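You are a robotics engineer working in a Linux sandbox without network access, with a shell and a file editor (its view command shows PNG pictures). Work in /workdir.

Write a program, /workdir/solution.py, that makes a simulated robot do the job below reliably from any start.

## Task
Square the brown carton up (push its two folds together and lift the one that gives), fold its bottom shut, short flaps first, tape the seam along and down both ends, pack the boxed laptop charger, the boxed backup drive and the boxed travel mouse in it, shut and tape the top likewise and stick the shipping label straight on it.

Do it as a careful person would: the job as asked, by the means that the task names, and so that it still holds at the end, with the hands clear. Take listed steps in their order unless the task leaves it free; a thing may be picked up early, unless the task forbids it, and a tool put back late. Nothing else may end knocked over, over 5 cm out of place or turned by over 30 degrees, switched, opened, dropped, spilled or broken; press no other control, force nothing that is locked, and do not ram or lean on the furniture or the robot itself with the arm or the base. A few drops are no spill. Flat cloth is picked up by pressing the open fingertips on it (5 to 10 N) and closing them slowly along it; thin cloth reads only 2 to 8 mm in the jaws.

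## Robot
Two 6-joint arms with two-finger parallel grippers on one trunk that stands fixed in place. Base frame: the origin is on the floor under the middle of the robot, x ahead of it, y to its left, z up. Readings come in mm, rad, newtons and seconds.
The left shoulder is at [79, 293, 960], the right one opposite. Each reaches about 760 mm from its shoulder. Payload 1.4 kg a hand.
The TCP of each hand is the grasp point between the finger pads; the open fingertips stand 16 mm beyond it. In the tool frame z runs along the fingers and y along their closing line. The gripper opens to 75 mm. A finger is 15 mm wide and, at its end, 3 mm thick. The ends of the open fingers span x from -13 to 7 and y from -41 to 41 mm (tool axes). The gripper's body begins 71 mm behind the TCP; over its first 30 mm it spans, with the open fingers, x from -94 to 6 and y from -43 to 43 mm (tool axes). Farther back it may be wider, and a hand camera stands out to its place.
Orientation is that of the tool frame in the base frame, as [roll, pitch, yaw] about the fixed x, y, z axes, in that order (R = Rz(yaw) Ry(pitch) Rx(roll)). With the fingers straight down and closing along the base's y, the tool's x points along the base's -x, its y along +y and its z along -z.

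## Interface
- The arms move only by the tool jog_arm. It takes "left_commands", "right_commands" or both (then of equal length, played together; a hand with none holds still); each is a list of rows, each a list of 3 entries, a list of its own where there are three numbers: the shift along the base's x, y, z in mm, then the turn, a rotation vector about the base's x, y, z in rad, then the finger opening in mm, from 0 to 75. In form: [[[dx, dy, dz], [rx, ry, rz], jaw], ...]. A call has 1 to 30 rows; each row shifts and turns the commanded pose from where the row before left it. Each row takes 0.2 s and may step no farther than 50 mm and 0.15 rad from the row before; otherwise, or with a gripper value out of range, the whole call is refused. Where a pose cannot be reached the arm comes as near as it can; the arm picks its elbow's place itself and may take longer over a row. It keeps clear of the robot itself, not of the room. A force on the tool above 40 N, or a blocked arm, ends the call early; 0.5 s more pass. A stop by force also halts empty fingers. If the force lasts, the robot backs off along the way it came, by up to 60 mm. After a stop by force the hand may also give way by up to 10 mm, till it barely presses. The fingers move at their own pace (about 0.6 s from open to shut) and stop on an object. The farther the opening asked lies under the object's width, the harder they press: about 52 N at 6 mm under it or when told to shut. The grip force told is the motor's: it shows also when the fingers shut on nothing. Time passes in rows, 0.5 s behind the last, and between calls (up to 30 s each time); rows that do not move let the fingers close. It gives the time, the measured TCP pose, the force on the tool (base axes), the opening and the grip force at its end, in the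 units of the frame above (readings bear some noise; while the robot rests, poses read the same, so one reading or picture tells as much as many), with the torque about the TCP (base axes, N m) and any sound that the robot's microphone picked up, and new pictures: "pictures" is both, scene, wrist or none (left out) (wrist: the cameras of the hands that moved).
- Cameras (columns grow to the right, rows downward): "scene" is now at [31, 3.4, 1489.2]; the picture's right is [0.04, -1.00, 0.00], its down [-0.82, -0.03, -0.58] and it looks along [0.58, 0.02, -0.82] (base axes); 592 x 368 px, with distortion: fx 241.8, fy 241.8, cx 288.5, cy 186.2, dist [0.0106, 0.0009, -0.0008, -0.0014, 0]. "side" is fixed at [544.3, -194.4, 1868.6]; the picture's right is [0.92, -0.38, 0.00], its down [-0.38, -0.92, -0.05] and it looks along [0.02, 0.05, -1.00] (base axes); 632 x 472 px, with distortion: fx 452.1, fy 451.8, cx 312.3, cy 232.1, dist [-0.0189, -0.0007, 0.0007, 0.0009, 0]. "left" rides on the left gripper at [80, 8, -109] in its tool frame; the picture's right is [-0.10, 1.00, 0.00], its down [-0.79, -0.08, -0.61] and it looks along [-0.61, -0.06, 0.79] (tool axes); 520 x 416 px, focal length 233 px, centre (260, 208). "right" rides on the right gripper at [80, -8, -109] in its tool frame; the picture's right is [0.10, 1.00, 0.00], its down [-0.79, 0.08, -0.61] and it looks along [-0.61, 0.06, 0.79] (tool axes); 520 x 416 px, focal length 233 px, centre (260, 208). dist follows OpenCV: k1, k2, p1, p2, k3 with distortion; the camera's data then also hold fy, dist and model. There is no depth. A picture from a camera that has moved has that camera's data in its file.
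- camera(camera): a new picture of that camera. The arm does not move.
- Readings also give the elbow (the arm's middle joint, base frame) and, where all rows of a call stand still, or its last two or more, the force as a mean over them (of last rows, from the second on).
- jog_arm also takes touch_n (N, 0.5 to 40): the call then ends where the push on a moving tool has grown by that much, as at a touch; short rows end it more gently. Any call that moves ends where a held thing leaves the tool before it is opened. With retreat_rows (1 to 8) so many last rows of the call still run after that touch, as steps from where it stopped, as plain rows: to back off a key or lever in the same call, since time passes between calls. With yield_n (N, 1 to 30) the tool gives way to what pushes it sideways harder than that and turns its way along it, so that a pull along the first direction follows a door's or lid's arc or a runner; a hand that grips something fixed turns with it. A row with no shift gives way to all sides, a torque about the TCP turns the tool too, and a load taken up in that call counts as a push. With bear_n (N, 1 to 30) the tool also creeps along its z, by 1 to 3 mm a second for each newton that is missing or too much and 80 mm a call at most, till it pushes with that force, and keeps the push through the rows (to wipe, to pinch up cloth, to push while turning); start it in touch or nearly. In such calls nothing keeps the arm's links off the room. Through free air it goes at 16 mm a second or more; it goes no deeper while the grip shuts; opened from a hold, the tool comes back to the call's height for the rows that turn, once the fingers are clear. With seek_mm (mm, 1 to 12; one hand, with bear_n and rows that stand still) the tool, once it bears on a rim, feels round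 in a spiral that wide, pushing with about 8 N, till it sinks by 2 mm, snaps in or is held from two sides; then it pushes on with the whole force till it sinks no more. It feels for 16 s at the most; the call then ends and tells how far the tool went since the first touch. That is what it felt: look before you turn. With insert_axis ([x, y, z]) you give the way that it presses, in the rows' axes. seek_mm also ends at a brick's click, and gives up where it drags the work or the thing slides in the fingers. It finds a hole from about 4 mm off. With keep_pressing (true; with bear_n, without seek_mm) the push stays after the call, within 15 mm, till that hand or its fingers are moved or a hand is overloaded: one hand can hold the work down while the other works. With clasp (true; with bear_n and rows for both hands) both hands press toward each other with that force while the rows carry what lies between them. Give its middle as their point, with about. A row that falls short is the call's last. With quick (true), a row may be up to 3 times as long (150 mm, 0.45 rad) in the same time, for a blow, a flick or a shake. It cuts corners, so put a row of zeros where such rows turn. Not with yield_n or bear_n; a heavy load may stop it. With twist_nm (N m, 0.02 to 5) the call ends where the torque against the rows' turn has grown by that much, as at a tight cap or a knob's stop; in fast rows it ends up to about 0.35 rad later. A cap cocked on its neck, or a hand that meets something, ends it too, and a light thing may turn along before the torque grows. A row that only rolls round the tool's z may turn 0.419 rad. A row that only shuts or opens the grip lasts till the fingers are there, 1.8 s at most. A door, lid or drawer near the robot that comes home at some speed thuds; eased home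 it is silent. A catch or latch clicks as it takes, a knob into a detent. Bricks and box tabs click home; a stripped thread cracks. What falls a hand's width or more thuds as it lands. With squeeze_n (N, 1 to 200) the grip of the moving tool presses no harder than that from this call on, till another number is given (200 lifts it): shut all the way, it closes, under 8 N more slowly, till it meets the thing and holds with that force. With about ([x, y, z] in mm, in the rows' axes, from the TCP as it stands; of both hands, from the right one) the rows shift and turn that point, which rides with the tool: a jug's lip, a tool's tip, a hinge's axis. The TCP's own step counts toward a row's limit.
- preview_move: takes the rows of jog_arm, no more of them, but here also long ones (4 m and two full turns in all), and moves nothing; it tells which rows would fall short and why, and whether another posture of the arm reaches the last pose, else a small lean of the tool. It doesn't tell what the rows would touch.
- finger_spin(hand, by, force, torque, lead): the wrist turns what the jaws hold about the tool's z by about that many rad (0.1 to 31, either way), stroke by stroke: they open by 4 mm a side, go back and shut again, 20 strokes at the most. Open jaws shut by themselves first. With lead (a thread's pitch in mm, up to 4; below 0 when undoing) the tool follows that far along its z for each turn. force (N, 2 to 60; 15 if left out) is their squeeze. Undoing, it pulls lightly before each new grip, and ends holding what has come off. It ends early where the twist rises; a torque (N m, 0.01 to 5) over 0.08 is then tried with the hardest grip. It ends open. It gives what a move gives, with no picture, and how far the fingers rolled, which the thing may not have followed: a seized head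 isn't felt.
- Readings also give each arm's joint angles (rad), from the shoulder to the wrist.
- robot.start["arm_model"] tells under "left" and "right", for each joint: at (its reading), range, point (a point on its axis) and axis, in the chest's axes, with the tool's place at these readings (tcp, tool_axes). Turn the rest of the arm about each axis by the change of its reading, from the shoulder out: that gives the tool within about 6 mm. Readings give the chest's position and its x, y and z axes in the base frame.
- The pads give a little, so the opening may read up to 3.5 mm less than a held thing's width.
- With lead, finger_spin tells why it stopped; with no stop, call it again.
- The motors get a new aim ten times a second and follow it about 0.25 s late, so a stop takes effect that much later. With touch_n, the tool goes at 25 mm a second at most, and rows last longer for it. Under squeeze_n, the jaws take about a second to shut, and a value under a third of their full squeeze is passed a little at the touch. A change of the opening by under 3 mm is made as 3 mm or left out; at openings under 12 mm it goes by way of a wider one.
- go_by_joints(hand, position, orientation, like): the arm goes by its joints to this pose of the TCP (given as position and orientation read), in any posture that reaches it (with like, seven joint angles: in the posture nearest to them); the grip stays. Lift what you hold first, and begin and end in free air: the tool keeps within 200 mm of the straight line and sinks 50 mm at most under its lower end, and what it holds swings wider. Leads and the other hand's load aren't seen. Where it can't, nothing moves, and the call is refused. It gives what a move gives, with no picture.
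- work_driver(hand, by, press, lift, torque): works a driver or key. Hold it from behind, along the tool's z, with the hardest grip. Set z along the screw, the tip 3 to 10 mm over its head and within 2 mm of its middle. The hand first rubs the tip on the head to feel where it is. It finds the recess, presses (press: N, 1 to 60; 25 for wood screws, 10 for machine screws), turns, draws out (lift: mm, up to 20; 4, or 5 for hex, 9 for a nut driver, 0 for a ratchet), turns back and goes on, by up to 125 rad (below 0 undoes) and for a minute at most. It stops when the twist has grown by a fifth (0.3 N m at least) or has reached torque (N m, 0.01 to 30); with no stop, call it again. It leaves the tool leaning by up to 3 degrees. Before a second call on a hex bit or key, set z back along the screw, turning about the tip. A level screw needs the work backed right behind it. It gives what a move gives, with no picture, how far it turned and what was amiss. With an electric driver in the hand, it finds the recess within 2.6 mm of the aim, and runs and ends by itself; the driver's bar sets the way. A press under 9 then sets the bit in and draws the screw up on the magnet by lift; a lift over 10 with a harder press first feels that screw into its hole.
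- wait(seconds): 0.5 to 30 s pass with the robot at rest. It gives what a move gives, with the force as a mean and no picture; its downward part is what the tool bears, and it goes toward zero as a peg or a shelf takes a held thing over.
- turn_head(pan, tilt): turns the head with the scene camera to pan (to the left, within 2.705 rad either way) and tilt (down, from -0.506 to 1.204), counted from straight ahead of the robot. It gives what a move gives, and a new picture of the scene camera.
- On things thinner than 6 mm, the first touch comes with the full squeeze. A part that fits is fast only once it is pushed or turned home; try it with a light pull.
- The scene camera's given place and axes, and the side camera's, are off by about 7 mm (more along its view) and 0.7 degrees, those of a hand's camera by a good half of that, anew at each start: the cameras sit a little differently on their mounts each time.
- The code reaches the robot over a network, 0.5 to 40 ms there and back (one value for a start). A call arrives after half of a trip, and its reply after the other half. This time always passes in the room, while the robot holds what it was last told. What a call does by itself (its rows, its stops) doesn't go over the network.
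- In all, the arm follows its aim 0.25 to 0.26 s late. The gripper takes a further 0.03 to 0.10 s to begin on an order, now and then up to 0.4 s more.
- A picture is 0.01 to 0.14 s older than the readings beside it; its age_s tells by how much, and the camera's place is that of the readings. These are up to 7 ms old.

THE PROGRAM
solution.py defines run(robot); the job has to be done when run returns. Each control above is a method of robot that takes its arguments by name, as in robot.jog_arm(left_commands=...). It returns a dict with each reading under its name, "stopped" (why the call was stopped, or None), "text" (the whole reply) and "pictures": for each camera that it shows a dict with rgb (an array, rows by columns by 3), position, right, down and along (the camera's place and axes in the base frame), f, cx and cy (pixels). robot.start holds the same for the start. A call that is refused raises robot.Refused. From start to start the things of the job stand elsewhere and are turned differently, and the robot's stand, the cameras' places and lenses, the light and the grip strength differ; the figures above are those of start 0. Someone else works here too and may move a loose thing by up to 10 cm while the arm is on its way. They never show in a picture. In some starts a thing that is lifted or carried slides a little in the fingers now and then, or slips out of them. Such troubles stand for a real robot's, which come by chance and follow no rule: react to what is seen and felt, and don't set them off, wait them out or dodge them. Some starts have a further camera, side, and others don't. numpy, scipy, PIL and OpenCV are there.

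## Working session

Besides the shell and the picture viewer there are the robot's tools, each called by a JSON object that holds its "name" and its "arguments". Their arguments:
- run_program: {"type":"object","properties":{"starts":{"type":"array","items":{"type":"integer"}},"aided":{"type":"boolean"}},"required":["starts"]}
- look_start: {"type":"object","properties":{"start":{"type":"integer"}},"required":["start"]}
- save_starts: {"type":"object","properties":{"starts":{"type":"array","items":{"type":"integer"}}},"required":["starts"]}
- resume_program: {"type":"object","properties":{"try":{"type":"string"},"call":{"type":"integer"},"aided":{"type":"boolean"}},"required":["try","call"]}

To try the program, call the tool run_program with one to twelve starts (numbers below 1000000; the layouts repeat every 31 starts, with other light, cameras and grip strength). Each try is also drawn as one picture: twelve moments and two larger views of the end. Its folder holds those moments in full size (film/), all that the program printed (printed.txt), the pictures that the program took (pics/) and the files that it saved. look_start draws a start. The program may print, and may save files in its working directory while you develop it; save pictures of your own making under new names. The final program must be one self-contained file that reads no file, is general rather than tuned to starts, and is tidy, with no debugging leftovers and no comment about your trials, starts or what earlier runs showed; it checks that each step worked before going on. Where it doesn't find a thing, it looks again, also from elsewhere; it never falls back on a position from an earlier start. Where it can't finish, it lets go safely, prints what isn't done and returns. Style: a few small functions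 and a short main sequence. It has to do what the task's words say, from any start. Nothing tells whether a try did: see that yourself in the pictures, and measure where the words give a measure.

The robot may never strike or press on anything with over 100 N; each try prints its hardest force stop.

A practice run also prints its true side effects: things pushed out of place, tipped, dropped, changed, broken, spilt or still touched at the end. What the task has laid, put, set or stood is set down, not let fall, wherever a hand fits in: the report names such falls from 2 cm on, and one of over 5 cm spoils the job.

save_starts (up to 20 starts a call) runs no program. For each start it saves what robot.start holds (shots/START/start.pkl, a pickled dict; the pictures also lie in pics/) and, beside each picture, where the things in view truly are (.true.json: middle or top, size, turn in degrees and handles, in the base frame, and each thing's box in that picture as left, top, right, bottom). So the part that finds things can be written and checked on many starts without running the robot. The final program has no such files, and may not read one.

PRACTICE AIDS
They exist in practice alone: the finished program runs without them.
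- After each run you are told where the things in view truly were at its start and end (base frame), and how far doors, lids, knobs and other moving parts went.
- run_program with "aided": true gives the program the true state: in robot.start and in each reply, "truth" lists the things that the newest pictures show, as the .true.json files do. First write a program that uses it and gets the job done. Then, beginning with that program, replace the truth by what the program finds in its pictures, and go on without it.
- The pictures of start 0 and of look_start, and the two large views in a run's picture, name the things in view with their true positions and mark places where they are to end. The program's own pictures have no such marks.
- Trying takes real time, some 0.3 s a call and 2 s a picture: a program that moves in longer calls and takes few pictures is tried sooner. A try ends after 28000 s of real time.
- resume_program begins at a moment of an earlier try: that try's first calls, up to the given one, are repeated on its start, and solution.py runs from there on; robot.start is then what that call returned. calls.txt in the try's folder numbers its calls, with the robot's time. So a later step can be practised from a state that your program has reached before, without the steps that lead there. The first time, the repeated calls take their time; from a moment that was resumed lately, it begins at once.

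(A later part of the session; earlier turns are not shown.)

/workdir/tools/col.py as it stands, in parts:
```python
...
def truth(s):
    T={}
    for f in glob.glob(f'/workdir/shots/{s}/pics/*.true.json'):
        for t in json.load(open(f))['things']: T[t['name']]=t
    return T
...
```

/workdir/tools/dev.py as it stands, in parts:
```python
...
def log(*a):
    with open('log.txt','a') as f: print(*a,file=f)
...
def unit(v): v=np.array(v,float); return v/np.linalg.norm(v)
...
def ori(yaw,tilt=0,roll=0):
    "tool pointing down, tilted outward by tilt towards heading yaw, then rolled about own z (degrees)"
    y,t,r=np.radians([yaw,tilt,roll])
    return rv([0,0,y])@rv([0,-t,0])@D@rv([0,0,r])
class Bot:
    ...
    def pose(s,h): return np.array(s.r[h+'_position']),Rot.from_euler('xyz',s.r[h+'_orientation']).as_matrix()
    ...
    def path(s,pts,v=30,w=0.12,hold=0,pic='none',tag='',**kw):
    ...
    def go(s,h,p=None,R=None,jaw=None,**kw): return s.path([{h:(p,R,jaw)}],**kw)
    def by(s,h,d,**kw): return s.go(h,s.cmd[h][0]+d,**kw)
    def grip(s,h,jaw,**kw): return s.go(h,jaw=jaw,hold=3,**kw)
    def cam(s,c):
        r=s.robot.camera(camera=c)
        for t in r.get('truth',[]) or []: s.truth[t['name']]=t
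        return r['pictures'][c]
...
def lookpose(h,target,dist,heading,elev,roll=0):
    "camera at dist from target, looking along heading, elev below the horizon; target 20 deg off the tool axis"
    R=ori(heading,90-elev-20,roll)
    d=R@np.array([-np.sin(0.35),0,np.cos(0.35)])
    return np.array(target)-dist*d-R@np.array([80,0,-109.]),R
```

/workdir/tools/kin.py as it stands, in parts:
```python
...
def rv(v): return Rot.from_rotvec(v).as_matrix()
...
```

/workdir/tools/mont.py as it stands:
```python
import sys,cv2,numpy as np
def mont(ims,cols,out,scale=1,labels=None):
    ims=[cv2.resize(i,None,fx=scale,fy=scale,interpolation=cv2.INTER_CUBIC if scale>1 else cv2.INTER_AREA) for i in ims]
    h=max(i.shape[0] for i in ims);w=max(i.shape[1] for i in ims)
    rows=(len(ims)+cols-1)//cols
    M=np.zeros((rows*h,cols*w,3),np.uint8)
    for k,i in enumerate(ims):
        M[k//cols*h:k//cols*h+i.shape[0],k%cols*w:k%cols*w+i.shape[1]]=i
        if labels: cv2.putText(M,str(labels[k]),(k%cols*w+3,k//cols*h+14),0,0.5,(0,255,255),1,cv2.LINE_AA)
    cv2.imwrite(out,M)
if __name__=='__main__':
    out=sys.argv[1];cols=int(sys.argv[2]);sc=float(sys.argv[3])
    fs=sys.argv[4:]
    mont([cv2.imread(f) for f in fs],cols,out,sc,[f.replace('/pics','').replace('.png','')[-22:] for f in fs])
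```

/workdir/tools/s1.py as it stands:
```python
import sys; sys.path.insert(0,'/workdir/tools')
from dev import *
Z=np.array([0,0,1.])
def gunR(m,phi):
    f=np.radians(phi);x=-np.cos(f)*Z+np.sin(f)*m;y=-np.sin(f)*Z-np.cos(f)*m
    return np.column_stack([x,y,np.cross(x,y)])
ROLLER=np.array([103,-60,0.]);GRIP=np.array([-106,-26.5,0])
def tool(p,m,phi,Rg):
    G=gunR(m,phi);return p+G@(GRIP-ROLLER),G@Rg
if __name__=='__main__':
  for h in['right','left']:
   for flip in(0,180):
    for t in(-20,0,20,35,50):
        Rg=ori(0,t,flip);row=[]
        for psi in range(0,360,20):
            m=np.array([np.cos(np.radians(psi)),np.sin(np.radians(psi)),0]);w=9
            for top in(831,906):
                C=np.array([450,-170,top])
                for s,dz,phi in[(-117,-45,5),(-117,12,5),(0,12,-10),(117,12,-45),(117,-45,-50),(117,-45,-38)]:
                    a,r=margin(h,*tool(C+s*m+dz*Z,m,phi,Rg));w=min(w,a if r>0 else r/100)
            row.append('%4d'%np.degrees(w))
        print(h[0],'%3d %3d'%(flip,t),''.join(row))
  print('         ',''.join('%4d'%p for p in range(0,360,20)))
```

View /workdir/v/g.png

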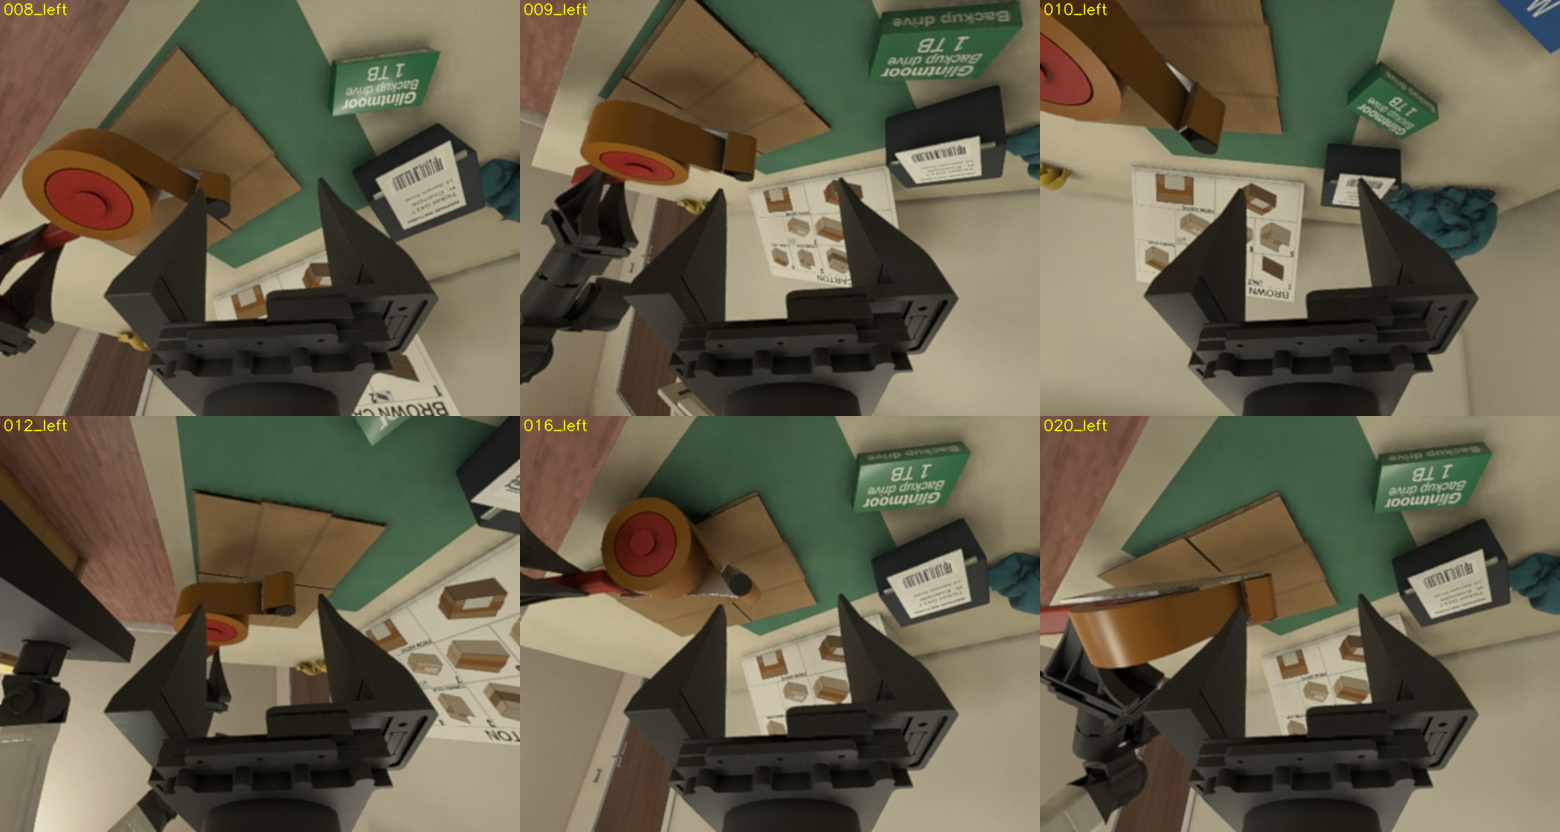

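```bash
cd /workdir && python3 tools/s1.py | grep -E "r 180|^   "; cat > solution.py <<'E'
import sys; sys.path.insert(0,'/workdir/tools')
from dev import *
from s1 import gunR,ROLLER,GRIP,Z
def tip(p,R): return np.array(p,float)-R@[0,0,16]
def gunpose(b):
    g=b.truth['red tape gun'];G=rv([0,0,np.radians(g['yaw'])]);return np.array(g['centre'])+G@[38.5,9.5,0],G
def run(robot):
    b=Bot(robot)
    b.path([{'left':([300,200,950],D),'right':([330,-480,920],ori(0,10))}],hold=2,pic='both')
    O,G=gunpose(b);H=O+G@GRIP;R=G@ori(0,10)
    b.go('right',H-R@[0,0,70],R,55)
    b.go('right',H,R,55,v=15,hold=2);b.grip('right',0)
    b.by('right',[0,0,35],v=15)
    G2=rv([0,0,np.radians(55)]);O2=np.array([455,-490,769.]);H2=O2+G2@GRIP
    b.go('right',H2+[0,0,35],G2@ori(0,10));b.go('right',H2,v=10,hold=2);b.grip('right',55)
    b.by('right',[0,0,80],hold=1,pic='both');log(b.truth['red tape gun'])
    O,G=gunpose(b);H=O+G@GRIP;Rg=ori(0,20,180);R=G@Rg
    b.go('right',H+[0,0,80],ori(-38,0));b.go('right',H-R@[0,0,70],R,55)
    b.go('right',H,R,55,v=15,hold=2);b.grip('right',0,pic='wrist');log(b.truth['red tape gun'])
    b.by('right',[0,0,120],v=15,hold=2,pic='both');log(b.truth['red tape gun'])
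    m=unit([-.34,.94,0])
    def gun(p,phi): G=gunR(m,phi);return np.array(p)+G@(GRIP-ROLLER),G@Rg
    b.go('right',*gun([500,-300,830],10),hold=2,pic='both');log(b.truth['red tape gun'])
    b.cam('side')
E
```

```text
r 180 -20 -123-117-115 -60 -36 -25 -23 -48-106-117-113 -96-107-106 -94-112-131-136
r 180   0 -162-149-123  -2   9  23  10  -2 -16 -83-102-118-124-121-107-129-151-163
r 180  20 -181-170-144 -94 -23  20  31  18 -26 -76-110-126-130-124-109-136-163-178
r 180  35 -190-183-161-124 -71  -8  26 -11 -49 -85-110-124-127-120-103-135-165-183
r 180  50 -195-192-175-144-102 -48  -6 -38 -68 -93-111-120-119-110 -92-128-162-184
             0  20  40  60  80 100 120 140 160 180 200 220 240 260 280 300 320 340
```

{"name": "run_program", "arguments": {"starts": [1], "aided": true}}

```text
start 1: the program ran to its end; ended at 34 s after 16 calls; force stops 0; side effects: ct gun is still touched; picture: runs/010_start1/film.png
truly, at the start (base frame, mm): brown carton middle [450.0, -115.0, 742.0], turned -90.0 degrees; boxed laptop charger middle [350.0, 186.0, 757.0], turned 62.0 degrees; brown carton inside top [410.0, -115.0, 818.0], turned -90.0 degrees; boxed backup drive middle [489.0, 132.0, 752.0], turned -122.0 degrees; boxed travel mouse middle [402.0, 323.0, 758.0], turned 32.0 degrees; shipping label middle [614.0, 120.0, 815.0], turned -90.0 degrees; brown carton left bottom flap middle [370.0, -85.0, 748.0], turned to 0.0 degrees (shut 90.0, open 0.0); brown carton front bottom flap middle [366.0, -115.0, 742.0], turned to 0.0 degrees (shut 90.0, open 0.0); brown carton left wall middle [450.0, -85.0, 748.0], turned to 2.0 degrees (shut 90.0, open 0.0); brown carton back bottom flap middle [366.0, -265.0, 751.0], turned to 0.0 degrees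 (shut 90.0, open 0.0); brown carton back wall middle [450.0, -265.0, 751.0], turned to 178.0 degrees (shut 90.0, open 0.0); brown carton left top flap middle [530.0, -85.0, 748.0], turned to 0.0 degrees (shut 90.0, open 0.0); brown carton front top flap middle [534.0, -115.0, 742.0], turned to 0.0 degrees (shut 90.0, open 0.0); brown carton back top flap middle [534.0, -265.0, 751.0], turned to 0.0 degrees (shut 90.0, open 0.0); label feeder middle [640.0, 120.0, 777.0], turned -90.0 degrees
truly, at the end (base frame, mm): brown carton middle [450.0, -115.0, 742.0], turned -90.0 degrees; boxed laptop charger middle [350.0, 186.0, 757.0], turned 62.0 degrees; brown carton inside top [410.0, -115.0, 818.0], turned -90.0 degrees; boxed backup drive middle [489.0, 132.0, 752.0], turned -122.0 degrees; boxed travel mouse middle [402.0, 323.0, 758.0], turned 32.0 degrees; shipping label middle [614.0, 120.0, 815.0], turned -90.0 degrees; red tape gun middle [511.0, -369.0, 941.0], turned 106.0 degrees; brown carton back top flap middle [534.0, -265.0, 751.0], turned to 0.0 degrees (shut 90.0, open 0.0); brown carton back wall middle [450.0, -265.0, 751.0], turned to 178.0 degrees (shut 90.0, open 0.0); brown carton back bottom flap middle [366.0, -265.0, 751.0], turned to 0.0 degrees (shut 90.0, open 0.0); brown carton left bottom flap middle [370.0, -85.0, 748.0], turned to 0.0 degrees (shut 90.0, open 0.0); brown carton left wall middle [450.0, -85.0, 748.0], turned to 2.0 degrees (shut 90.0, open 0.0); brown carton front top flap middle [534.0, -115.0, 742.0], turned to 0.0 degrees (shut 90.0, open 0.0); brown carton front bottom flap middle [366.0, -115.0, 742.0], turned to 0.0 degrees (shut 90.0, open 0.0); brown carton left top flap middle [530.0, -85.0, 748.0], turned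 to 0.0 degrees (shut 90.0, open 0.0); label feeder middle [640.0, 120.0, 777.0], turned -90.0 degrees
truly, parts that move: brown carton left bottom flap turns from 90 (shut) to 0 (open) degrees: 0 at the start, 0 to 0 on the way, 0 at the end; brown carton front bottom flap turns from 90 (shut) to 0 (open) degrees: 0 at the start, 0 to 0 on the way, 0 at the end; brown carton left wall turns from 90 (shut) to 0 (open) degrees: 2 at the start, 2 to 2 on the way, 2 at the end; brown carton back bottom flap turns from 90 (shut) to 0 (open) degrees: 0 at the start, 0 to 0 on the way, 0 at the end; brown carton back wall turns from 90 (shut) to 0 (open) degrees: 178 at the start, 178 to 178 on the way, 178 at the end; brown carton left top flap turns from 90 (shut) to 0 (open) degrees: 0 at the start, 0 to 0 on the way, 0 at the end; brown carton front top flap turns from 90 (shut) to 0 (open) degrees: 0 at the start, 0 to 0 on the way, 0 at the end; brown carton back top flap turns from 90 (shut) to 0 (open) degrees: 0 at the start, 0 to 0 on the way, 0 at the end
```

```bash
cd /workdir && cut -c1-230 runs/010_start1/log.txt; ls runs/010_start1/pics | grep png | tr '\n' ' '; cd runs/010_start1/pics; python3 ../../../tools/mont.py ../../../v/g.png 3 0.9 $(ls -t *.png | head -3)
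```

```text
 t3.6 l [297.4 198.2 950.3] err [-2.6 -1.8  0.3] [-0.2  0.5  0.5] F [0.8, -0.5, 0.9] gap 75.1 0.1  
 t3.6 r [ 328. -480.  921.] err [-2.  0.  1.] [-0.   0.6 -0.6] F [-0.2, 1.5, -0.4] gap 75.1 0.1  
 t4.9 r [ 394.4 -515.7  838.4] err [-4.9  1.3  0.5] [0.2 0.8 0.2] F [-1.1, 0.3, -0.3] gap 55.1 0.0  
 t6.8 r [ 409.3 -517.6  772. ] err [-2.2 -0.6  3. ] [0.1 0.3 0.3] F [-0.2, 0.6, 0.5] gap 55.1 0.1  
 t8.4 r [ 408.7 -516.6  771.3] err [-2.8  0.4  2.3] [0.1 0.4 0.5] F [0.0, -1.1, 3.2] gap 21.8 57.4  
 t9.5 r [ 404.5 -515.6  797.8] err [-7.   1.4 -6.2] [0.1 1.5 0.4] F [0.0, -0.3, -5.5] gap 21.8 56.9  
 t11.6 r [ 412.5 -597.9  804.2] err [-3.4 -5.9  0.2] [-2.   1.  -1.3] F [-2.0, 2.0, -3.0] gap 21.8 57.2  
 t13.4 r [ 412.8 -589.4  773.3] err [-3.1  2.6  4.3] [ 0.7  0.2 -0.1] F [-0.9, -2.5, 6.4] gap 21.8 57.1  
 t14.9 r [ 414.9 -590.8  771.5] err [-1.   1.2  2.5] [ 0.4 -0.   0. ] F [-0.9, -0.1, 0.7] gap 54.7 0.0  
 t16.2 r [ 415.6 -592.1  847.5] err [-0.3 -0.1 -1.5] [ 0.2 -0.3 -0.1] F [-0.8, -0.2, -0.1] gap 54.7 0.0  
{'name': 'red tape gun', 'centre': [440.0, -529.0, 769.0], 'size': [307.0, 125.0, 58.0], 'yaw': 54.0, 'tilt': 0, 'foot_top_z': [740.0, 798.0], 'handles': [[399.0, -615.0, 769.0]]}
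 t19.6 r [ 415.2 -593.7  849.6] err [ 1.1 -0.1  0.6] [-0.  -0.8  1.9] F [1.2, -0.7, 0.0] gap 54.7 0.0  
 t22.9 r [ 394.6 -610.2  831.5] err [-5.4  2.8 -3.3] [0.2 0.9 1.7] F [2.0, -2.2, 0.0] gap 54.7 0.1  
 t24.8 r [ 411.9 -592.8  771. ] err [-2.2  0.8  2. ] [-0.4  0.3  0.7] F [-1.0, 0.6, 0.7] gap 54.7 0.2  
 t26.4 r [ 411.8 -592.8  771.1] err [-2.3  0.8  2.1] [-0.3  0.3  0.4] F [-0.3, -2.0, 4.4] gap 22.1 56.8  
{'name': 'red tape gun', 'centre': [440.0, -529.0, 769.0], 'size': [307.0, 125.0, 58.0], 'yaw': 54.0, 'tilt': 0, 'foot_top_z': [740.0, 798.0], 'handles': [[399.0, -615.0, 769.0]]}
 t28.9 r [ 410.7 -600.2  878.9] err [ -3.4  -6.6 -10.1] [-2.1  1.4  0.3] F [-0.3, -1.1, -5.0] gap 21.8 57.4  
{'name': 'red tape gun', 'centre': [440.0, -538.0, 869.0], 'size': [307.0, 125.0, 58.0], 'yaw': 53.0, 'tilt': 4, 'foot_top_z': [828.0, 910.0], 'handles': [[398.0, -623.0, 875.0]]}
 t34.3 r [ 516.7 -365.1 1012. ] err [ -6.9   0.1 -18. ] [ 1.1  4.6 -1.4] F [-0.3, -0.3, -4.6] gap 21.8 57.5  
{'name': 'red tape gun', 'centre': [511.0, -369.0, 941.0], 'size': [307.0, 125.0, 58.0], 'yaw': 106.0, 'tilt': 90, 'foot_top_z': [778.0, 1105.0], 'handles': [[511.0, -372.0, 1036.0]]}
000_left.png 000_right.png 000_scene.png 000_side.png 001_left.png 001_right.png 001_scene.png 011_right.png 011_scene.png 016_right.png 017_right.png 017_scene.png 018_right.png 018_scene.png 019_side.png 
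```

View /workdir/v/g.png

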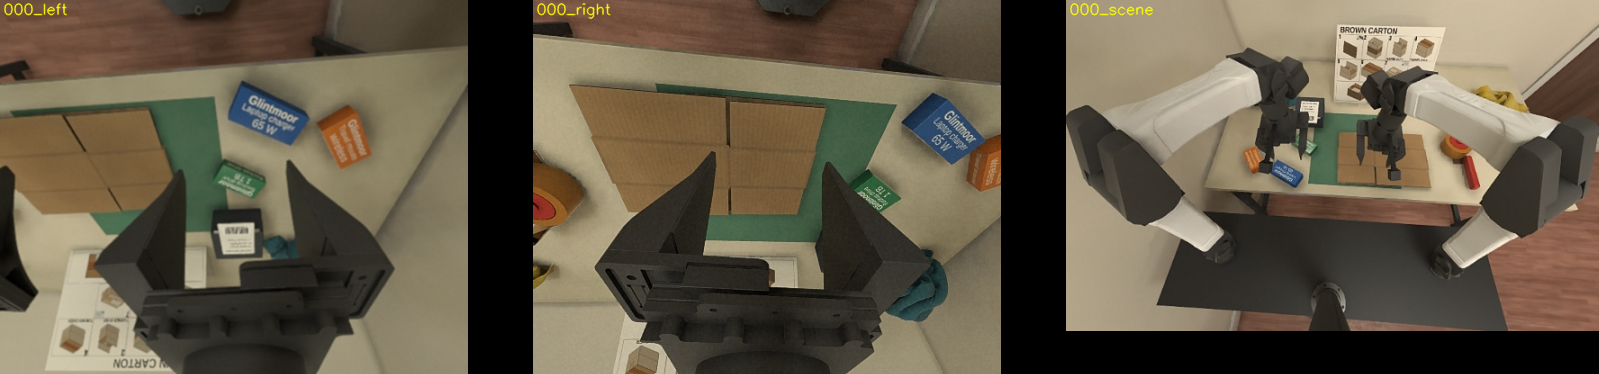

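```bash
cd /workdir && cat > tools/last.py <<'E'
import sys,glob,os,subprocess
# last.py N cols scale [pattern] [run]
n,cols,sc=sys.argv[1:4];pat=sys.argv[4] if len(sys.argv)>4 else ''
run=sys.argv[5] if len(sys.argv)>5 else sorted(glob.glob('/workdir/runs/*'))[-1]
fs=[f for f in sorted(glob.glob(run+'/pics/*.png')) if any(p in os.path.basename(f) for p in pat.split(','))][-int(n):]
subprocess.run(['python3','/workdir/tools/mont.py','/workdir/v/g.png',cols,sc]+fs);print(run,[os.path.basename(f) for f in fs])
E
python3 tools/last.py 3 3 0.9
```

```text
/workdir/runs/010_start1 ['018_right.png', '018_scene.png', '019_side.png']
```

View /workdir/v/g.png

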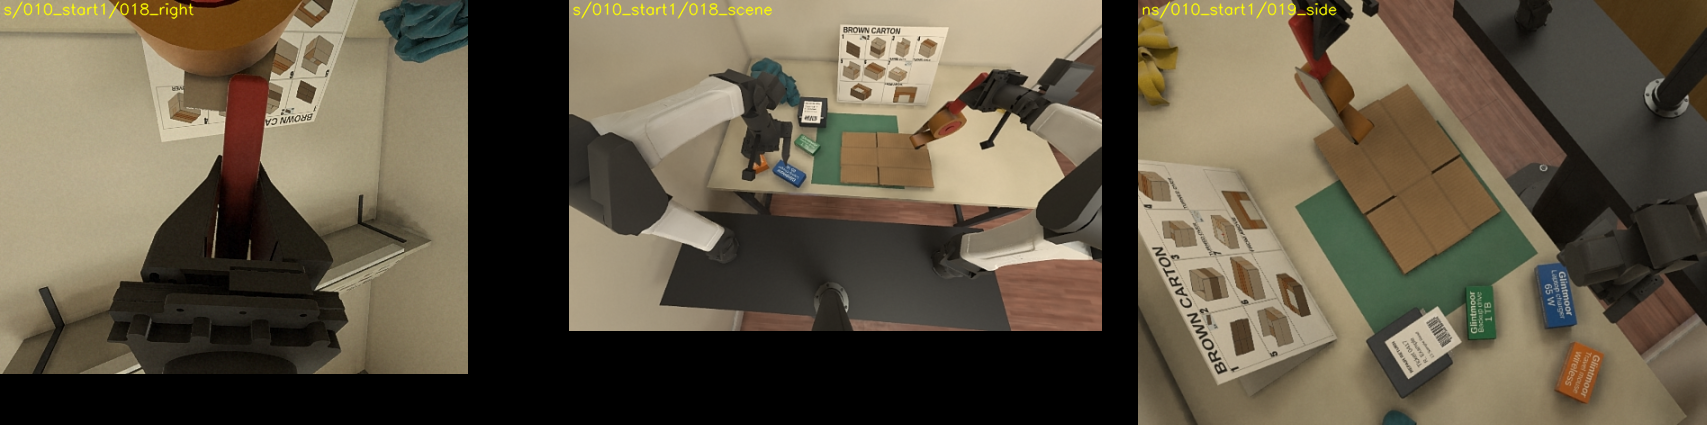

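```bash
cd /workdir && cat >> tools/dev.py <<'E'
def tip(p,R): return np.array(p,float)-R@[0,0,16]
Z=np.array([0,0,1.])
E
cat > solution.py <<'E'
import sys; sys.path.insert(0,'/workdir/tools')
from dev import *
from s1 import gunR,ROLLER,GRIP,Z
def run(robot):
    b=Bot(robot);Rg=ori(0,20,180)
    m=unit([-.34,.94,0])
    def gun(p,phi): G=gunR(m,phi);return np.array(p)+G@(GRIP-ROLLER),G@Rg
    def rol():
        p,R=b.pose('right');G=R@Rg.T;log('      roller',p+G@(ROLLER-GRIP),'phi %.1f'%np.degrees(np.arctan2(G[:,0]@m,-G[2,0])),[k for k in b.truth if 'tape' in k],b.truth['brown carton']['centre'],b.truth['red tape gun']['foot_top_z'])
    P=np.array([470,-320,0.])
    b.path([{'right':gun(P+[0,0,810],10),'left':lookpose('left',[450,-230,770],230,-70,35)}],hold=1,pic='wrist');rol()
    for z in(790,780,770,760,750):
        b.go('right',*gun(P+[0,0,z],10),hold=2);rol()
    b.cam('left')
    for s in range(15,151,15):
        b.go('right',*gun(P+s*m+[0,0,750],10),v=8,hold=2);rol()
        if s%45==0: b.cam('left')
    for z in(775,800,830):
        b.go('right',*gun(P+s*m+[0,0,z],10),v=8,hold=2);rol();b.cam('left')
    b.cam('side');b.cam('scene');log(b.r['text'])
E
```

```text
(no output)
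```

{"name": "resume_program", "arguments": {"try": "010_start1", "call": 16, "aided": true}}

```text
start 1: the program ran to its end; ended at 62 s after 28 calls; force stops 0; side effects: ct gun is still touched; picture: runs/011_start1/film.png
truly, at the start (base frame, mm): brown carton middle [450.0, -115.0, 742.0], turned -90.0 degrees; boxed laptop charger middle [350.0, 186.0, 757.0], turned 62.0 degrees; brown carton inside top [410.0, -115.0, 818.0], turned -90.0 degrees; boxed backup drive middle [489.0, 132.0, 752.0], turned -122.0 degrees; boxed travel mouse middle [402.0, 323.0, 758.0], turned 32.0 degrees; shipping label middle [614.0, 120.0, 815.0], turned -90.0 degrees; brown carton left bottom flap middle [370.0, -85.0, 748.0], turned to 0.0 degrees (shut 90.0, open 0.0); brown carton front bottom flap middle [366.0, -115.0, 742.0], turned to 0.0 degrees (shut 90.0, open 0.0); brown carton left wall middle [450.0, -85.0, 748.0], turned to 2.0 degrees (shut 90.0, open 0.0); brown carton back bottom flap middle [366.0, -265.0, 751.0], turned to 0.0 degrees (shut 90.0, open 0.0); brown carton back wall middle [450.0, -265.0, 751.0], turned to 178.0 degrees (shut 90.0, open 0.0); brown carton left top flap middle [530.0, -85.0, 748.0], turned to 0.0 degrees (shut 90.0, open 0.0); brown carton front top flap middle [534.0, -115.0, 742.0], turned to 0.0 degrees (shut 90.0, open 0.0); brown carton back top flap middle [534.0, -265.0, 751.0], turned to 0.0 degrees (shut 90.0, open 0.0); label feeder middle [640.0, 120.0, 777.0], turned -90.0 degrees
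truly, at the end (base frame, mm): brown carton middle [450.0, -115.0, 742.0], turned -90.0 degrees; boxed laptop charger middle [350.0, 186.0, 757.0], turned 62.0 degrees; brown carton inside top [410.0, -115.0, 818.0], turned -90.0 degrees; boxed backup drive middle [489.0, 132.0, 752.0], turned -122.0 degrees; boxed travel mouse middle [402.0, 323.0, 758.0], turned 32.0 degrees; shipping label middle [614.0, 120.0, 815.0], turned -90.0 degrees; red tape gun middle [444.0, -245.0, 963.0], turned 82.0 degrees; brown carton back wall middle [450.0, -265.0, 751.0], turned to 178.0 degrees (shut 90.0, open 0.0); brown carton front bottom flap middle [366.0, -115.0, 742.0], turned to 0.0 degrees (shut 90.0, open 0.0); brown carton left wall middle [450.0, -85.0, 748.0], turned to 2.0 degrees (shut 90.0, open 0.0); brown carton back bottom flap middle [366.0, -265.0, 751.0], turned to 0.0 degrees (shut 90.0, open 0.0); brown carton left bottom flap middle [370.0, -85.0, 748.0], turned to 0.0 degrees (shut 90.0, open 0.0); brown carton front top flap middle [534.0, -115.0, 742.0], turned to -0.0 degrees (shut 90.0, open 0.0); brown carton back top flap middle [534.0, -265.0, 751.0], turned to 0.0 degrees (shut 90.0, open 0.0); brown carton left top flap middle [530.0, -85.0, 748.0], turned to 0.0 degrees (shut 90.0, open 0.0); label feeder middle [640.0, 120.0, 777.0], turned -90.0 degrees
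truly, parts that move: brown carton left bottom flap turns from 90 (shut) to 0 (open) degrees: 0 at the start, 0 to 0 on the way, 0 at the end; brown carton front bottom flap turns from 90 (shut) to 0 (open) degrees: 0 at the start, 0 to 0 on the way, 0 at the end; brown carton left wall turns from 90 (shut) to 0 (open) degrees: 2 at the start, 2 to 2 on the way, 2 at the end; brown carton back bottom flap turns from 90 (shut) to 0 (open) degrees: 0 at the start, 0 to 0 on the way, 0 at the end; brown carton back wall turns from 90 (shut) to 0 (open) degrees: 178 at the start, 178 to 178 on the way, 178 at the end; brown carton left top flap turns from 90 (shut) to 0 (open) degrees: 0 at the start, 0 to 0 on the way, 0 at the end; brown carton front top flap turns from 90 (shut) to 0 (open) degrees: 0 at the start, 0 to 0 on the way, -0 at the end; brown carton back top flap turns from 90 (shut) to 0 (open) degrees: 0 at the start, 0 to 0 on the way, 0 at the end
```

```bash
cd /workdir && cut -c1-200 $(ls -d runs/* | tail -1)/log.txt | head -48; python3 tools/last.py 9 3 1
```

```text
 t37.8 l [ 431.2 -171.2  859.7] err [1.9 2.  1.4] [-0.1 -0.8  0.8] F [-1.5, 2.1, 0.1] gap 75.1 0.1  
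 t37.8 r [ 495.8 -385.2 1012.4] err [ 2.2 -0.   2.4] [ 0.1 -0.4 -0.3] F [2.0, -0.3, -3.6] gap 21.8 56.9  
      roller [ 474.  -319.7  812.3] phi 9.9 ['red tape gun'] [450.0, -115.0, 742.0] [779.0, 1106.0]
 t39.0 r [ 495.1 -385.   996.5] err [1.5 0.2 6.5] [-0.1 -0.7 -0.2] F [-0.6, -0.3, -2.4] gap 21.8 56.8  
      roller [ 474.4 -320.   796.1] phi 9.7 ['red tape gun'] [450.0, -115.0, 742.0] [764.0, 1091.0]
 t40.1 r [ 495.8 -384.7  986.4] err [2.2 0.5 6.4] [-0.1 -0.7 -0.1] F [-0.2, 0.3, -3.0] gap 21.8 56.9  
      roller [ 474.9 -319.7  786. ] phi 9.7 ['red tape gun'] [450.0, -115.0, 742.0] [754.0, 1081.0]
 t41.2 r [ 495.3 -385.   977.1] err [1.7 0.2 7.1] [-0.  -0.9 -0.1] F [0.5, -0.5, -3.5] gap 21.8 57.4  
      roller [ 474.8 -319.9  776.8] phi 9.7 ['red tape gun'] [450.0, -115.0, 742.0] [744.0, 1071.0]
 t42.4 r [ 495.8 -384.5  966.8] err [2.2 0.7 6.8] [-0.1 -0.9 -0.1] F [0.0, 0.6, -2.9] gap 21.8 57.4  
      roller [ 475.5 -319.5  766.4] phi 9.6 ['red tape gun'] [450.0, -115.0, 742.0] [734.0, 1061.0]
 t43.5 r [ 497.2 -382.8  962.3] err [ 3.6  2.4 12.3] [ 0.3 -2.1  0.6] F [-0.7, 1.0, -0.1] gap 21.8 57.2  
      roller [ 480.3 -317.   761.8] phi 9.5 ['red tape gun'] [450.0, -115.0, 745.0] [730.0, 1058.0]
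 t44.9 r [ 493.6 -369.1  963.3] err [ 5.1  1.9 13.3] [ 0.1 -2.8  1.4] F [1.8, -0.5, -1.4] gap 21.8 56.9  
      roller [ 478.2 -303.9  762.5] phi 9.2 ['red tape gun'] [450.0, -115.0, 745.0] [731.0, 1058.0]
 t46.2 r [ 488.7 -355.3  963.6] err [ 5.3  1.6 13.6] [ 0.  -3.1  1.4] F [0.9, -0.7, 0.4] gap 21.8 56.9  
      roller [ 474.4 -290.6  762.6] phi 9.0 ['red tape gun'] [450.0, -115.0, 745.0] [732.0, 1059.0]
 t47.5 r [ 484.4 -340.1  964.1] err [ 6.1  2.7 14.1] [-0.1 -3.2  1.5] F [0.9, -1.8, -0.3] gap 21.8 57.4  
      roller [ 470.2 -275.7  763. ] phi 8.9 ['red tape gun'] [450.0, -115.0, 745.0] [733.0, 1059.0]
 t48.9 r [ 479.2 -326.1  964.6] err [ 6.   2.6 14.6] [-0.2 -3.4  1.5] F [2.2, -0.4, -1.3] gap 21.8 56.7  
      roller [ 465.7 -262.1  763.3] phi 8.7 ['red tape gun'] [450.0, -115.0, 745.0] [733.0, 1060.0]
 t50.2 r [ 473.6 -311.9  964.7] err [ 5.5  2.7 14.7] [-0.2 -3.2  1.4] F [2.4, -0.8, -0.1] gap 21.8 56.7  
      roller [ 459.6 -248.   763.4] phi 8.7 ['red tape gun'] [450.0, -115.0, 745.0] [734.0, 1060.0]
 t51.5 r [ 468.6 -297.8  964.8] err [ 5.6  2.7 14.8] [-0.2 -3.3  1.5] F [0.8, -1.4, 0.5] gap 21.8 56.5  
      roller [ 454.7 -233.9  763.5] phi 8.7 ['red tape gun'] [450.0, -115.0, 745.0] [734.0, 1061.0]
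 t52.9 r [ 462.6 -282.6  965.1] err [ 4.7  3.8 15.1] [-0.1 -3.2  1.5] F [2.3, -0.4, 0.3] gap 21.8 57.2  
      roller [ 448.5 -218.4  763.9] phi 8.8 ['red tape gun'] [450.0, -115.0, 742.0] [734.0, 1061.0]
 t54.2 r [ 457.9 -269.   965.3] err [ 5.2  3.3 15.3] [-0.3 -3.1  1.6] F [1.6, 0.1, -1.4] gap 21.8 57.0  
      roller [ 443.5 -205.6  763.9] phi 8.7 ['red tape gun'] [450.0, -115.0, 742.0] [735.0, 1061.0]
 t55.6 r [ 452.4 -254.7  965.3] err [ 4.8  3.5 15.3] [-0.4 -3.2  1.6] F [0.1, -0.7, -1.7] gap 21.8 57.0  
      roller [ 438.4 -191.4  763.8] phi 8.6 ['red tape gun'] [450.0, -115.0, 742.0] [735.0, 1061.0]
 t56.9 r [ 447.4 -241.   964.8] err [ 4.9  3.1 14.8] [-0.3 -3.2  1.7] F [1.6, -1.3, -0.6] gap 21.8 57.0  
      roller [ 433.3 -177.4  763.4] phi 8.7 ['red tape gun'] [450.0, -115.0, 742.0] [734.0, 1061.0]
 t58.7 r [ 442.4 -241.8  978.1] err [-0.1  2.3  3.1] [-0.8 -0.9  1.3] F [0.1, -0.1, -6.3] gap 21.8 57.3  
      roller [ 420.6 -180.   776.8] phi 8.9 ['red tape gun'] [450.0, -115.0, 742.0] [746.0, 1072.0]
 t60.4 r [ 442.5 -242.4 1003. ] err [-0.   1.7  3. ] [-0.8 -0.9  1.1] F [0.6, -0.2, -6.0] gap 21.8 57.1  
      roller [ 420.7 -180.6  801.7] phi 8.9 ['red tape gun'] [450.0, -115.0, 742.0] [771.0, 1097.0]
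 t62.2 r [ 442.3 -242.7 1031.6] err [-0.2  1.4  1.6] [-1.  -0.9  1.1] F [-0.1, 0.8, -5.4] gap 21.8 57.0  
      roller [ 420.7 -181.4  830.1] phi 8.8 ['red tape gun'] [450.0, -115.0, 742.0] [799.0, 1126.0]
time: 62.2
left_position: [431.3, -171.5, 859.3]
left_orientation: [3.129, 0.619, 1.916]
left_contact_force: [-0.3, 0.7, -0.3]
left_mean force: [-0.78, 0.53, 0.51]
left_ft_torque: [0.01, -0.03, 0.04]
left_finger_gap: 75.1
left_gripper_force: 0.0
left_joint angles: [0.871, 1.049, 0.0, 0.803, 0.696, 1.381, -0.291]
/workdir/runs/011_start1 ['030_left.png', '035_left.png', '040_left.png', '044_left.png', '048_left.png', '050_left.png', '053_left.png', '054_side.png', '055_scene.png']
```

View /workdir/v/g.png

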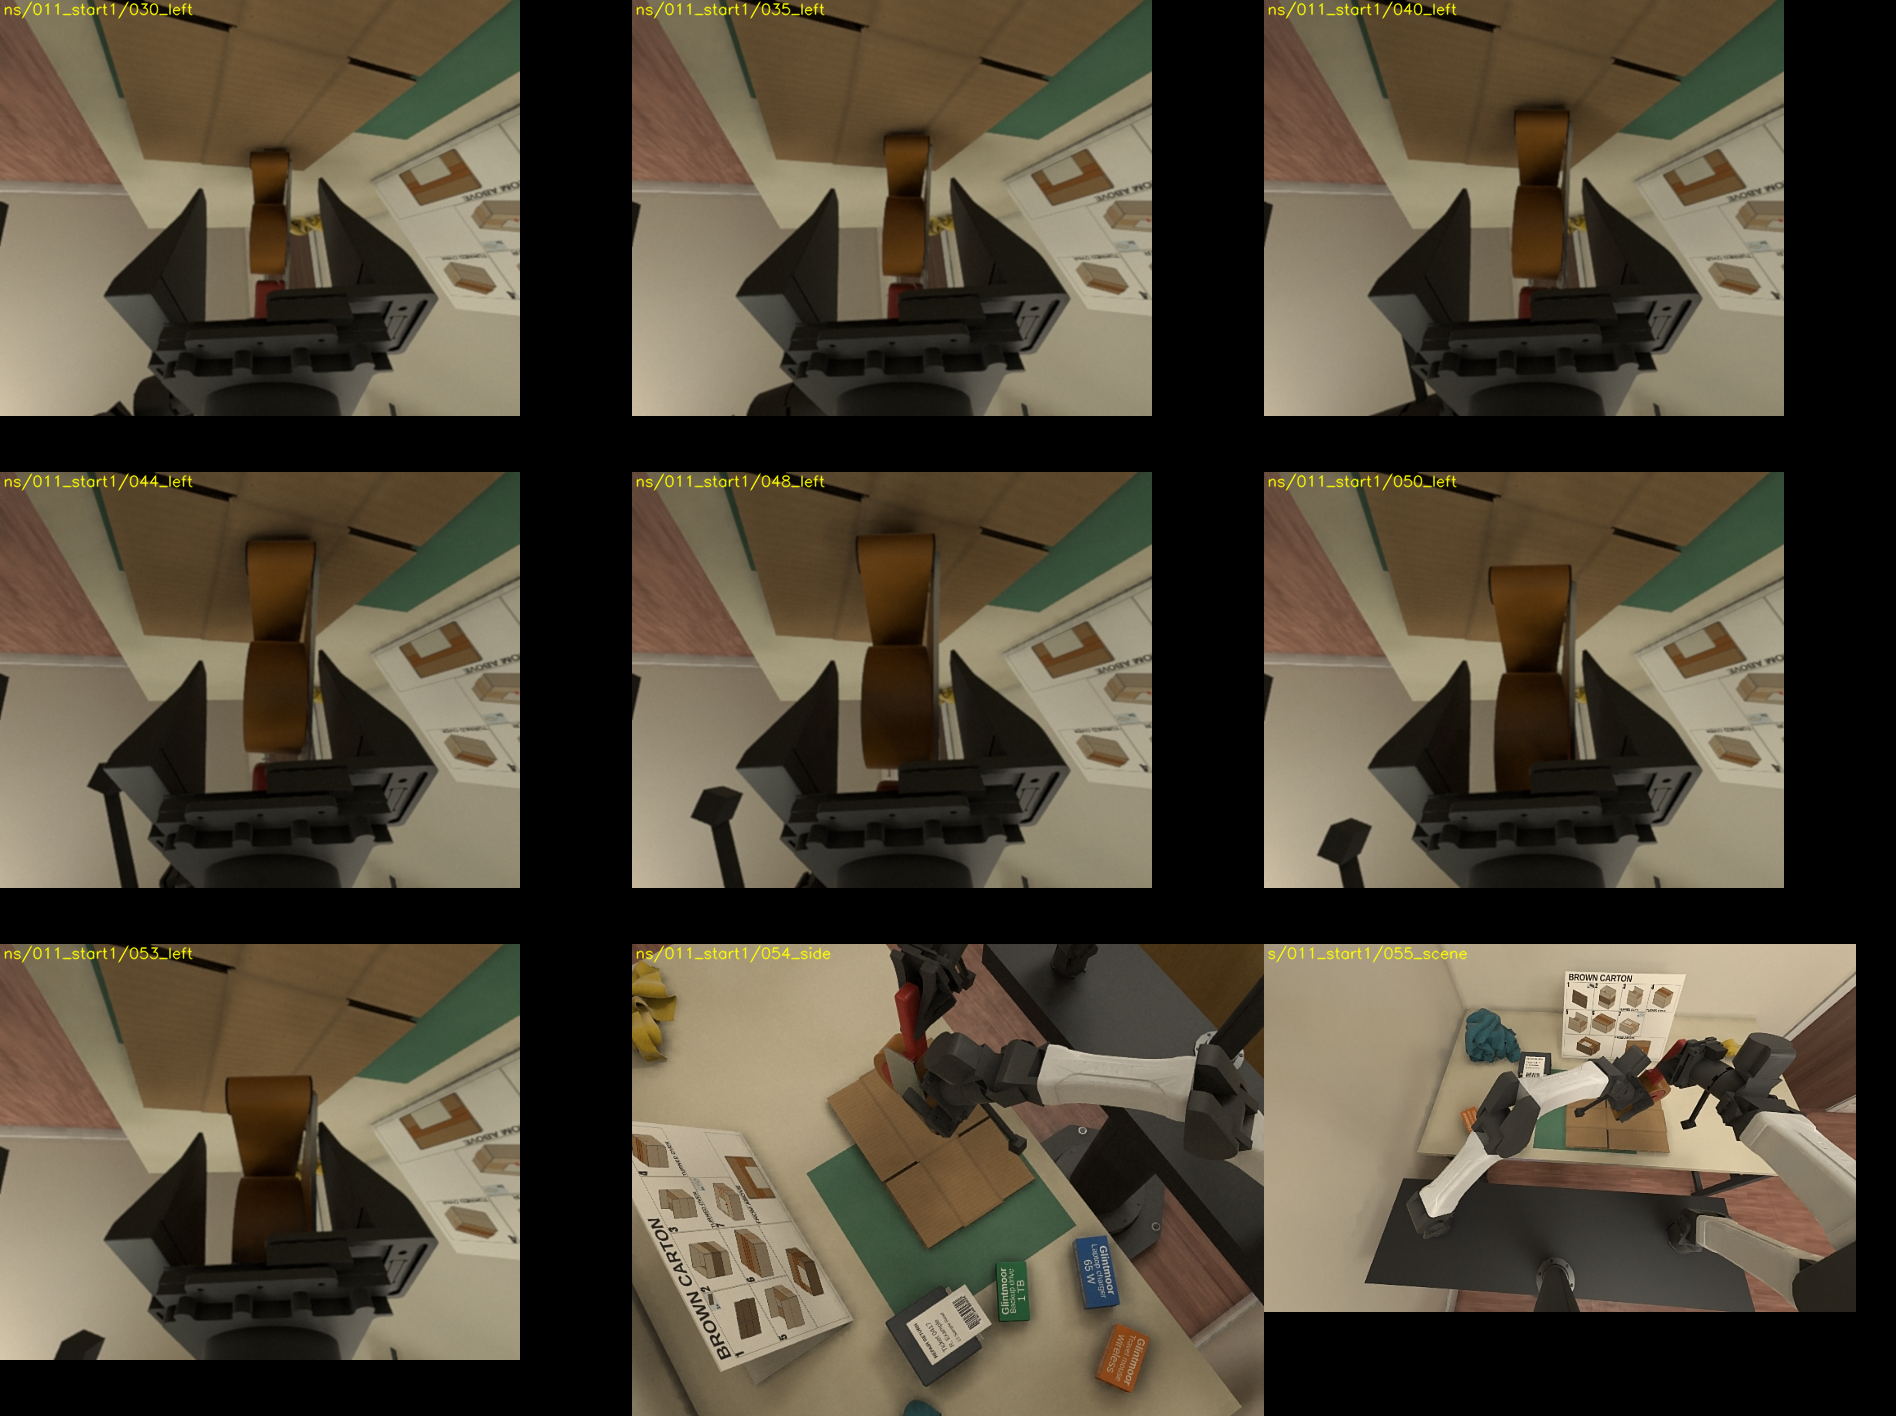

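```bash
cd /workdir && cat > solution.py <<'E'
import sys; sys.path.insert(0,'/workdir/tools')
from dev import *
from s1 import gunR,ROLLER,GRIP,Z
def run(robot):
    b=Bot(robot);Rg=ori(0,20,180)
    m=unit([-.34,.94,0])
    def gun(p,phi): G=gunR(m,phi);return np.array(p)+G@(GRIP-ROLLER),G@Rg
    def rol():
        p,R=b.pose('right');G=R@Rg.T;log('      roller',p+G@(ROLLER-GRIP),'phi %.1f'%np.degrees(np.arctan2(G[:,0]@m,-G[2,0])),[k for k in b.truth if 'tape' in k][1:],b.truth['brown carton']['centre'])
    b.go('left',[300,250,950],D)
    for P,phi in(([430,-280,0.],10),([500,-280,0.],35)):
        P=np.array(P)
        b.go('right',*gun(P+[0,0,800],phi),hold=1)
        for z in(760,745,730,720):
            b.go('right',*gun(P+[0,0,z],phi),hold=2);rol()
        for s in range(25,101,25):
            b.go('right',*gun(P+s*m+[0,0,720],phi),v=8,hold=2);rol()
        b.cam('side')
        for z in(775,830):
            b.go('right',*gun(P+s*m+[0,0,z],phi),v=8,hold=2);rol()
        b.cam('side');b.cam('scene')
        if b.r['right_contact_force'][2]<-7: break
E
```

```text
(no output)
```

{"name": "resume_program", "arguments": {"try": "010_start1", "call": 16, "aided": true}}

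```text
start 1: the program ran to its end; ended at 72 s after 29 calls; force stops 0; side effects: ct gun is still touched; picture: runs/012_start1/film.png
truly, at the start (base frame, mm): brown carton middle [450.0, -115.0, 742.0], turned -90.0 degrees; boxed laptop charger middle [350.0, 186.0, 757.0], turned 62.0 degrees; brown carton inside top [410.0, -115.0, 818.0], turned -90.0 degrees; boxed backup drive middle [489.0, 132.0, 752.0], turned -122.0 degrees; boxed travel mouse middle [402.0, 323.0, 758.0], turned 32.0 degrees; shipping label middle [614.0, 120.0, 815.0], turned -90.0 degrees; brown carton left bottom flap middle [370.0, -85.0, 748.0], turned to 0.0 degrees (shut 90.0, open 0.0); brown carton front bottom flap middle [366.0, -115.0, 742.0], turned to 0.0 degrees (shut 90.0, open 0.0); brown carton left wall middle [450.0, -85.0, 748.0], turned to 2.0 degrees (shut 90.0, open 0.0); brown carton back bottom flap middle [366.0, -265.0, 751.0], turned to 0.0 degrees (shut 90.0, open 0.0); brown carton back wall middle [450.0, -265.0, 751.0], turned to 178.0 degrees (shut 90.0, open 0.0); brown carton left top flap middle [530.0, -85.0, 748.0], turned to 0.0 degrees (shut 90.0, open 0.0); brown carton front top flap middle [534.0, -115.0, 742.0], turned to 0.0 degrees (shut 90.0, open 0.0); brown carton back top flap middle [534.0, -265.0, 751.0], turned to 0.0 degrees (shut 90.0, open 0.0); label feeder middle [640.0, 120.0, 777.0], turned -90.0 degrees
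truly, at the end (base frame, mm): brown carton middle [450.0, -115.0, 742.0], turned -90.0 degrees; boxed laptop charger middle [350.0, 186.0, 757.0], turned 62.0 degrees; brown carton inside top [410.0, -115.0, 818.0], turned -90.0 degrees; boxed backup drive middle [489.0, 132.0, 752.0], turned -122.0 degrees; boxed travel mouse middle [402.0, 323.0, 758.0], turned 32.0 degrees; shipping label middle [614.0, 120.0, 815.0], turned -90.0 degrees; red tape gun middle [512.0, -298.0, 923.0], turned 98.0 degrees; brown carton back top flap middle [534.0, -265.0, 751.0], turned to 0.4 degrees (shut 90.0, open 0.0); brown carton back wall middle [450.0, -265.0, 751.0], turned to 178.0 degrees (shut 90.0, open 0.0); brown carton back bottom flap middle [366.0, -265.0, 751.0], turned to 0.0 degrees (shut 90.0, open 0.0); brown carton front top flap middle [534.0, -115.0, 742.0], turned to 0.0 degrees (shut 90.0, open 0.0); brown carton left top flap middle [530.0, -85.0, 748.0], turned to 0.0 degrees (shut 90.0, open 0.0); brown carton left wall middle [450.0, -85.0, 748.0], turned to 2.0 degrees (shut 90.0, open 0.0); brown carton front bottom flap middle [366.0, -115.0, 742.0], turned to -0.0 degrees (shut 90.0, open 0.0); brown carton left bottom flap middle [370.0, -85.0, 748.0], turned to 0.0 degrees (shut 90.0, open 0.0); carton leaflet middle [840.0, -190.0, 873.0], turned -90.0 degrees
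truly, parts that move: brown carton left bottom flap turns from 90 (shut) to 0 (open) degrees: 0 at the start, 0 to 0 on the way, 0 at the end; brown carton front bottom flap turns from 90 (shut) to 0 (open) degrees: 0 at the start, 0 to 0 on the way, -0 at the end; brown carton left wall turns from 90 (shut) to 0 (open) degrees: 2 at the start, 2 to 2 on the way, 2 at the end; brown carton back bottom flap turns from 90 (shut) to 0 (open) degrees: 0 at the start, 0 to 0 on the way, 0 at the end; brown carton back wall turns from 90 (shut) to 0 (open) degrees: 178 at the start, 178 to 178 on the way, 178 at the end; brown carton left top flap turns from 90 (shut) to 0 (open) degrees: 0 at the start, 0 to 0 on the way, 0 at the end; brown carton front top flap turns from 90 (shut) to 0 (open) degrees: 0 at the start, 0 to 0 on the way, 0 at the end; brown carton back top flap turns from 90 (shut) to 0 (open) degrees: 0 at the start, 0 to 0.4 on the way, 0.4 at the end
```

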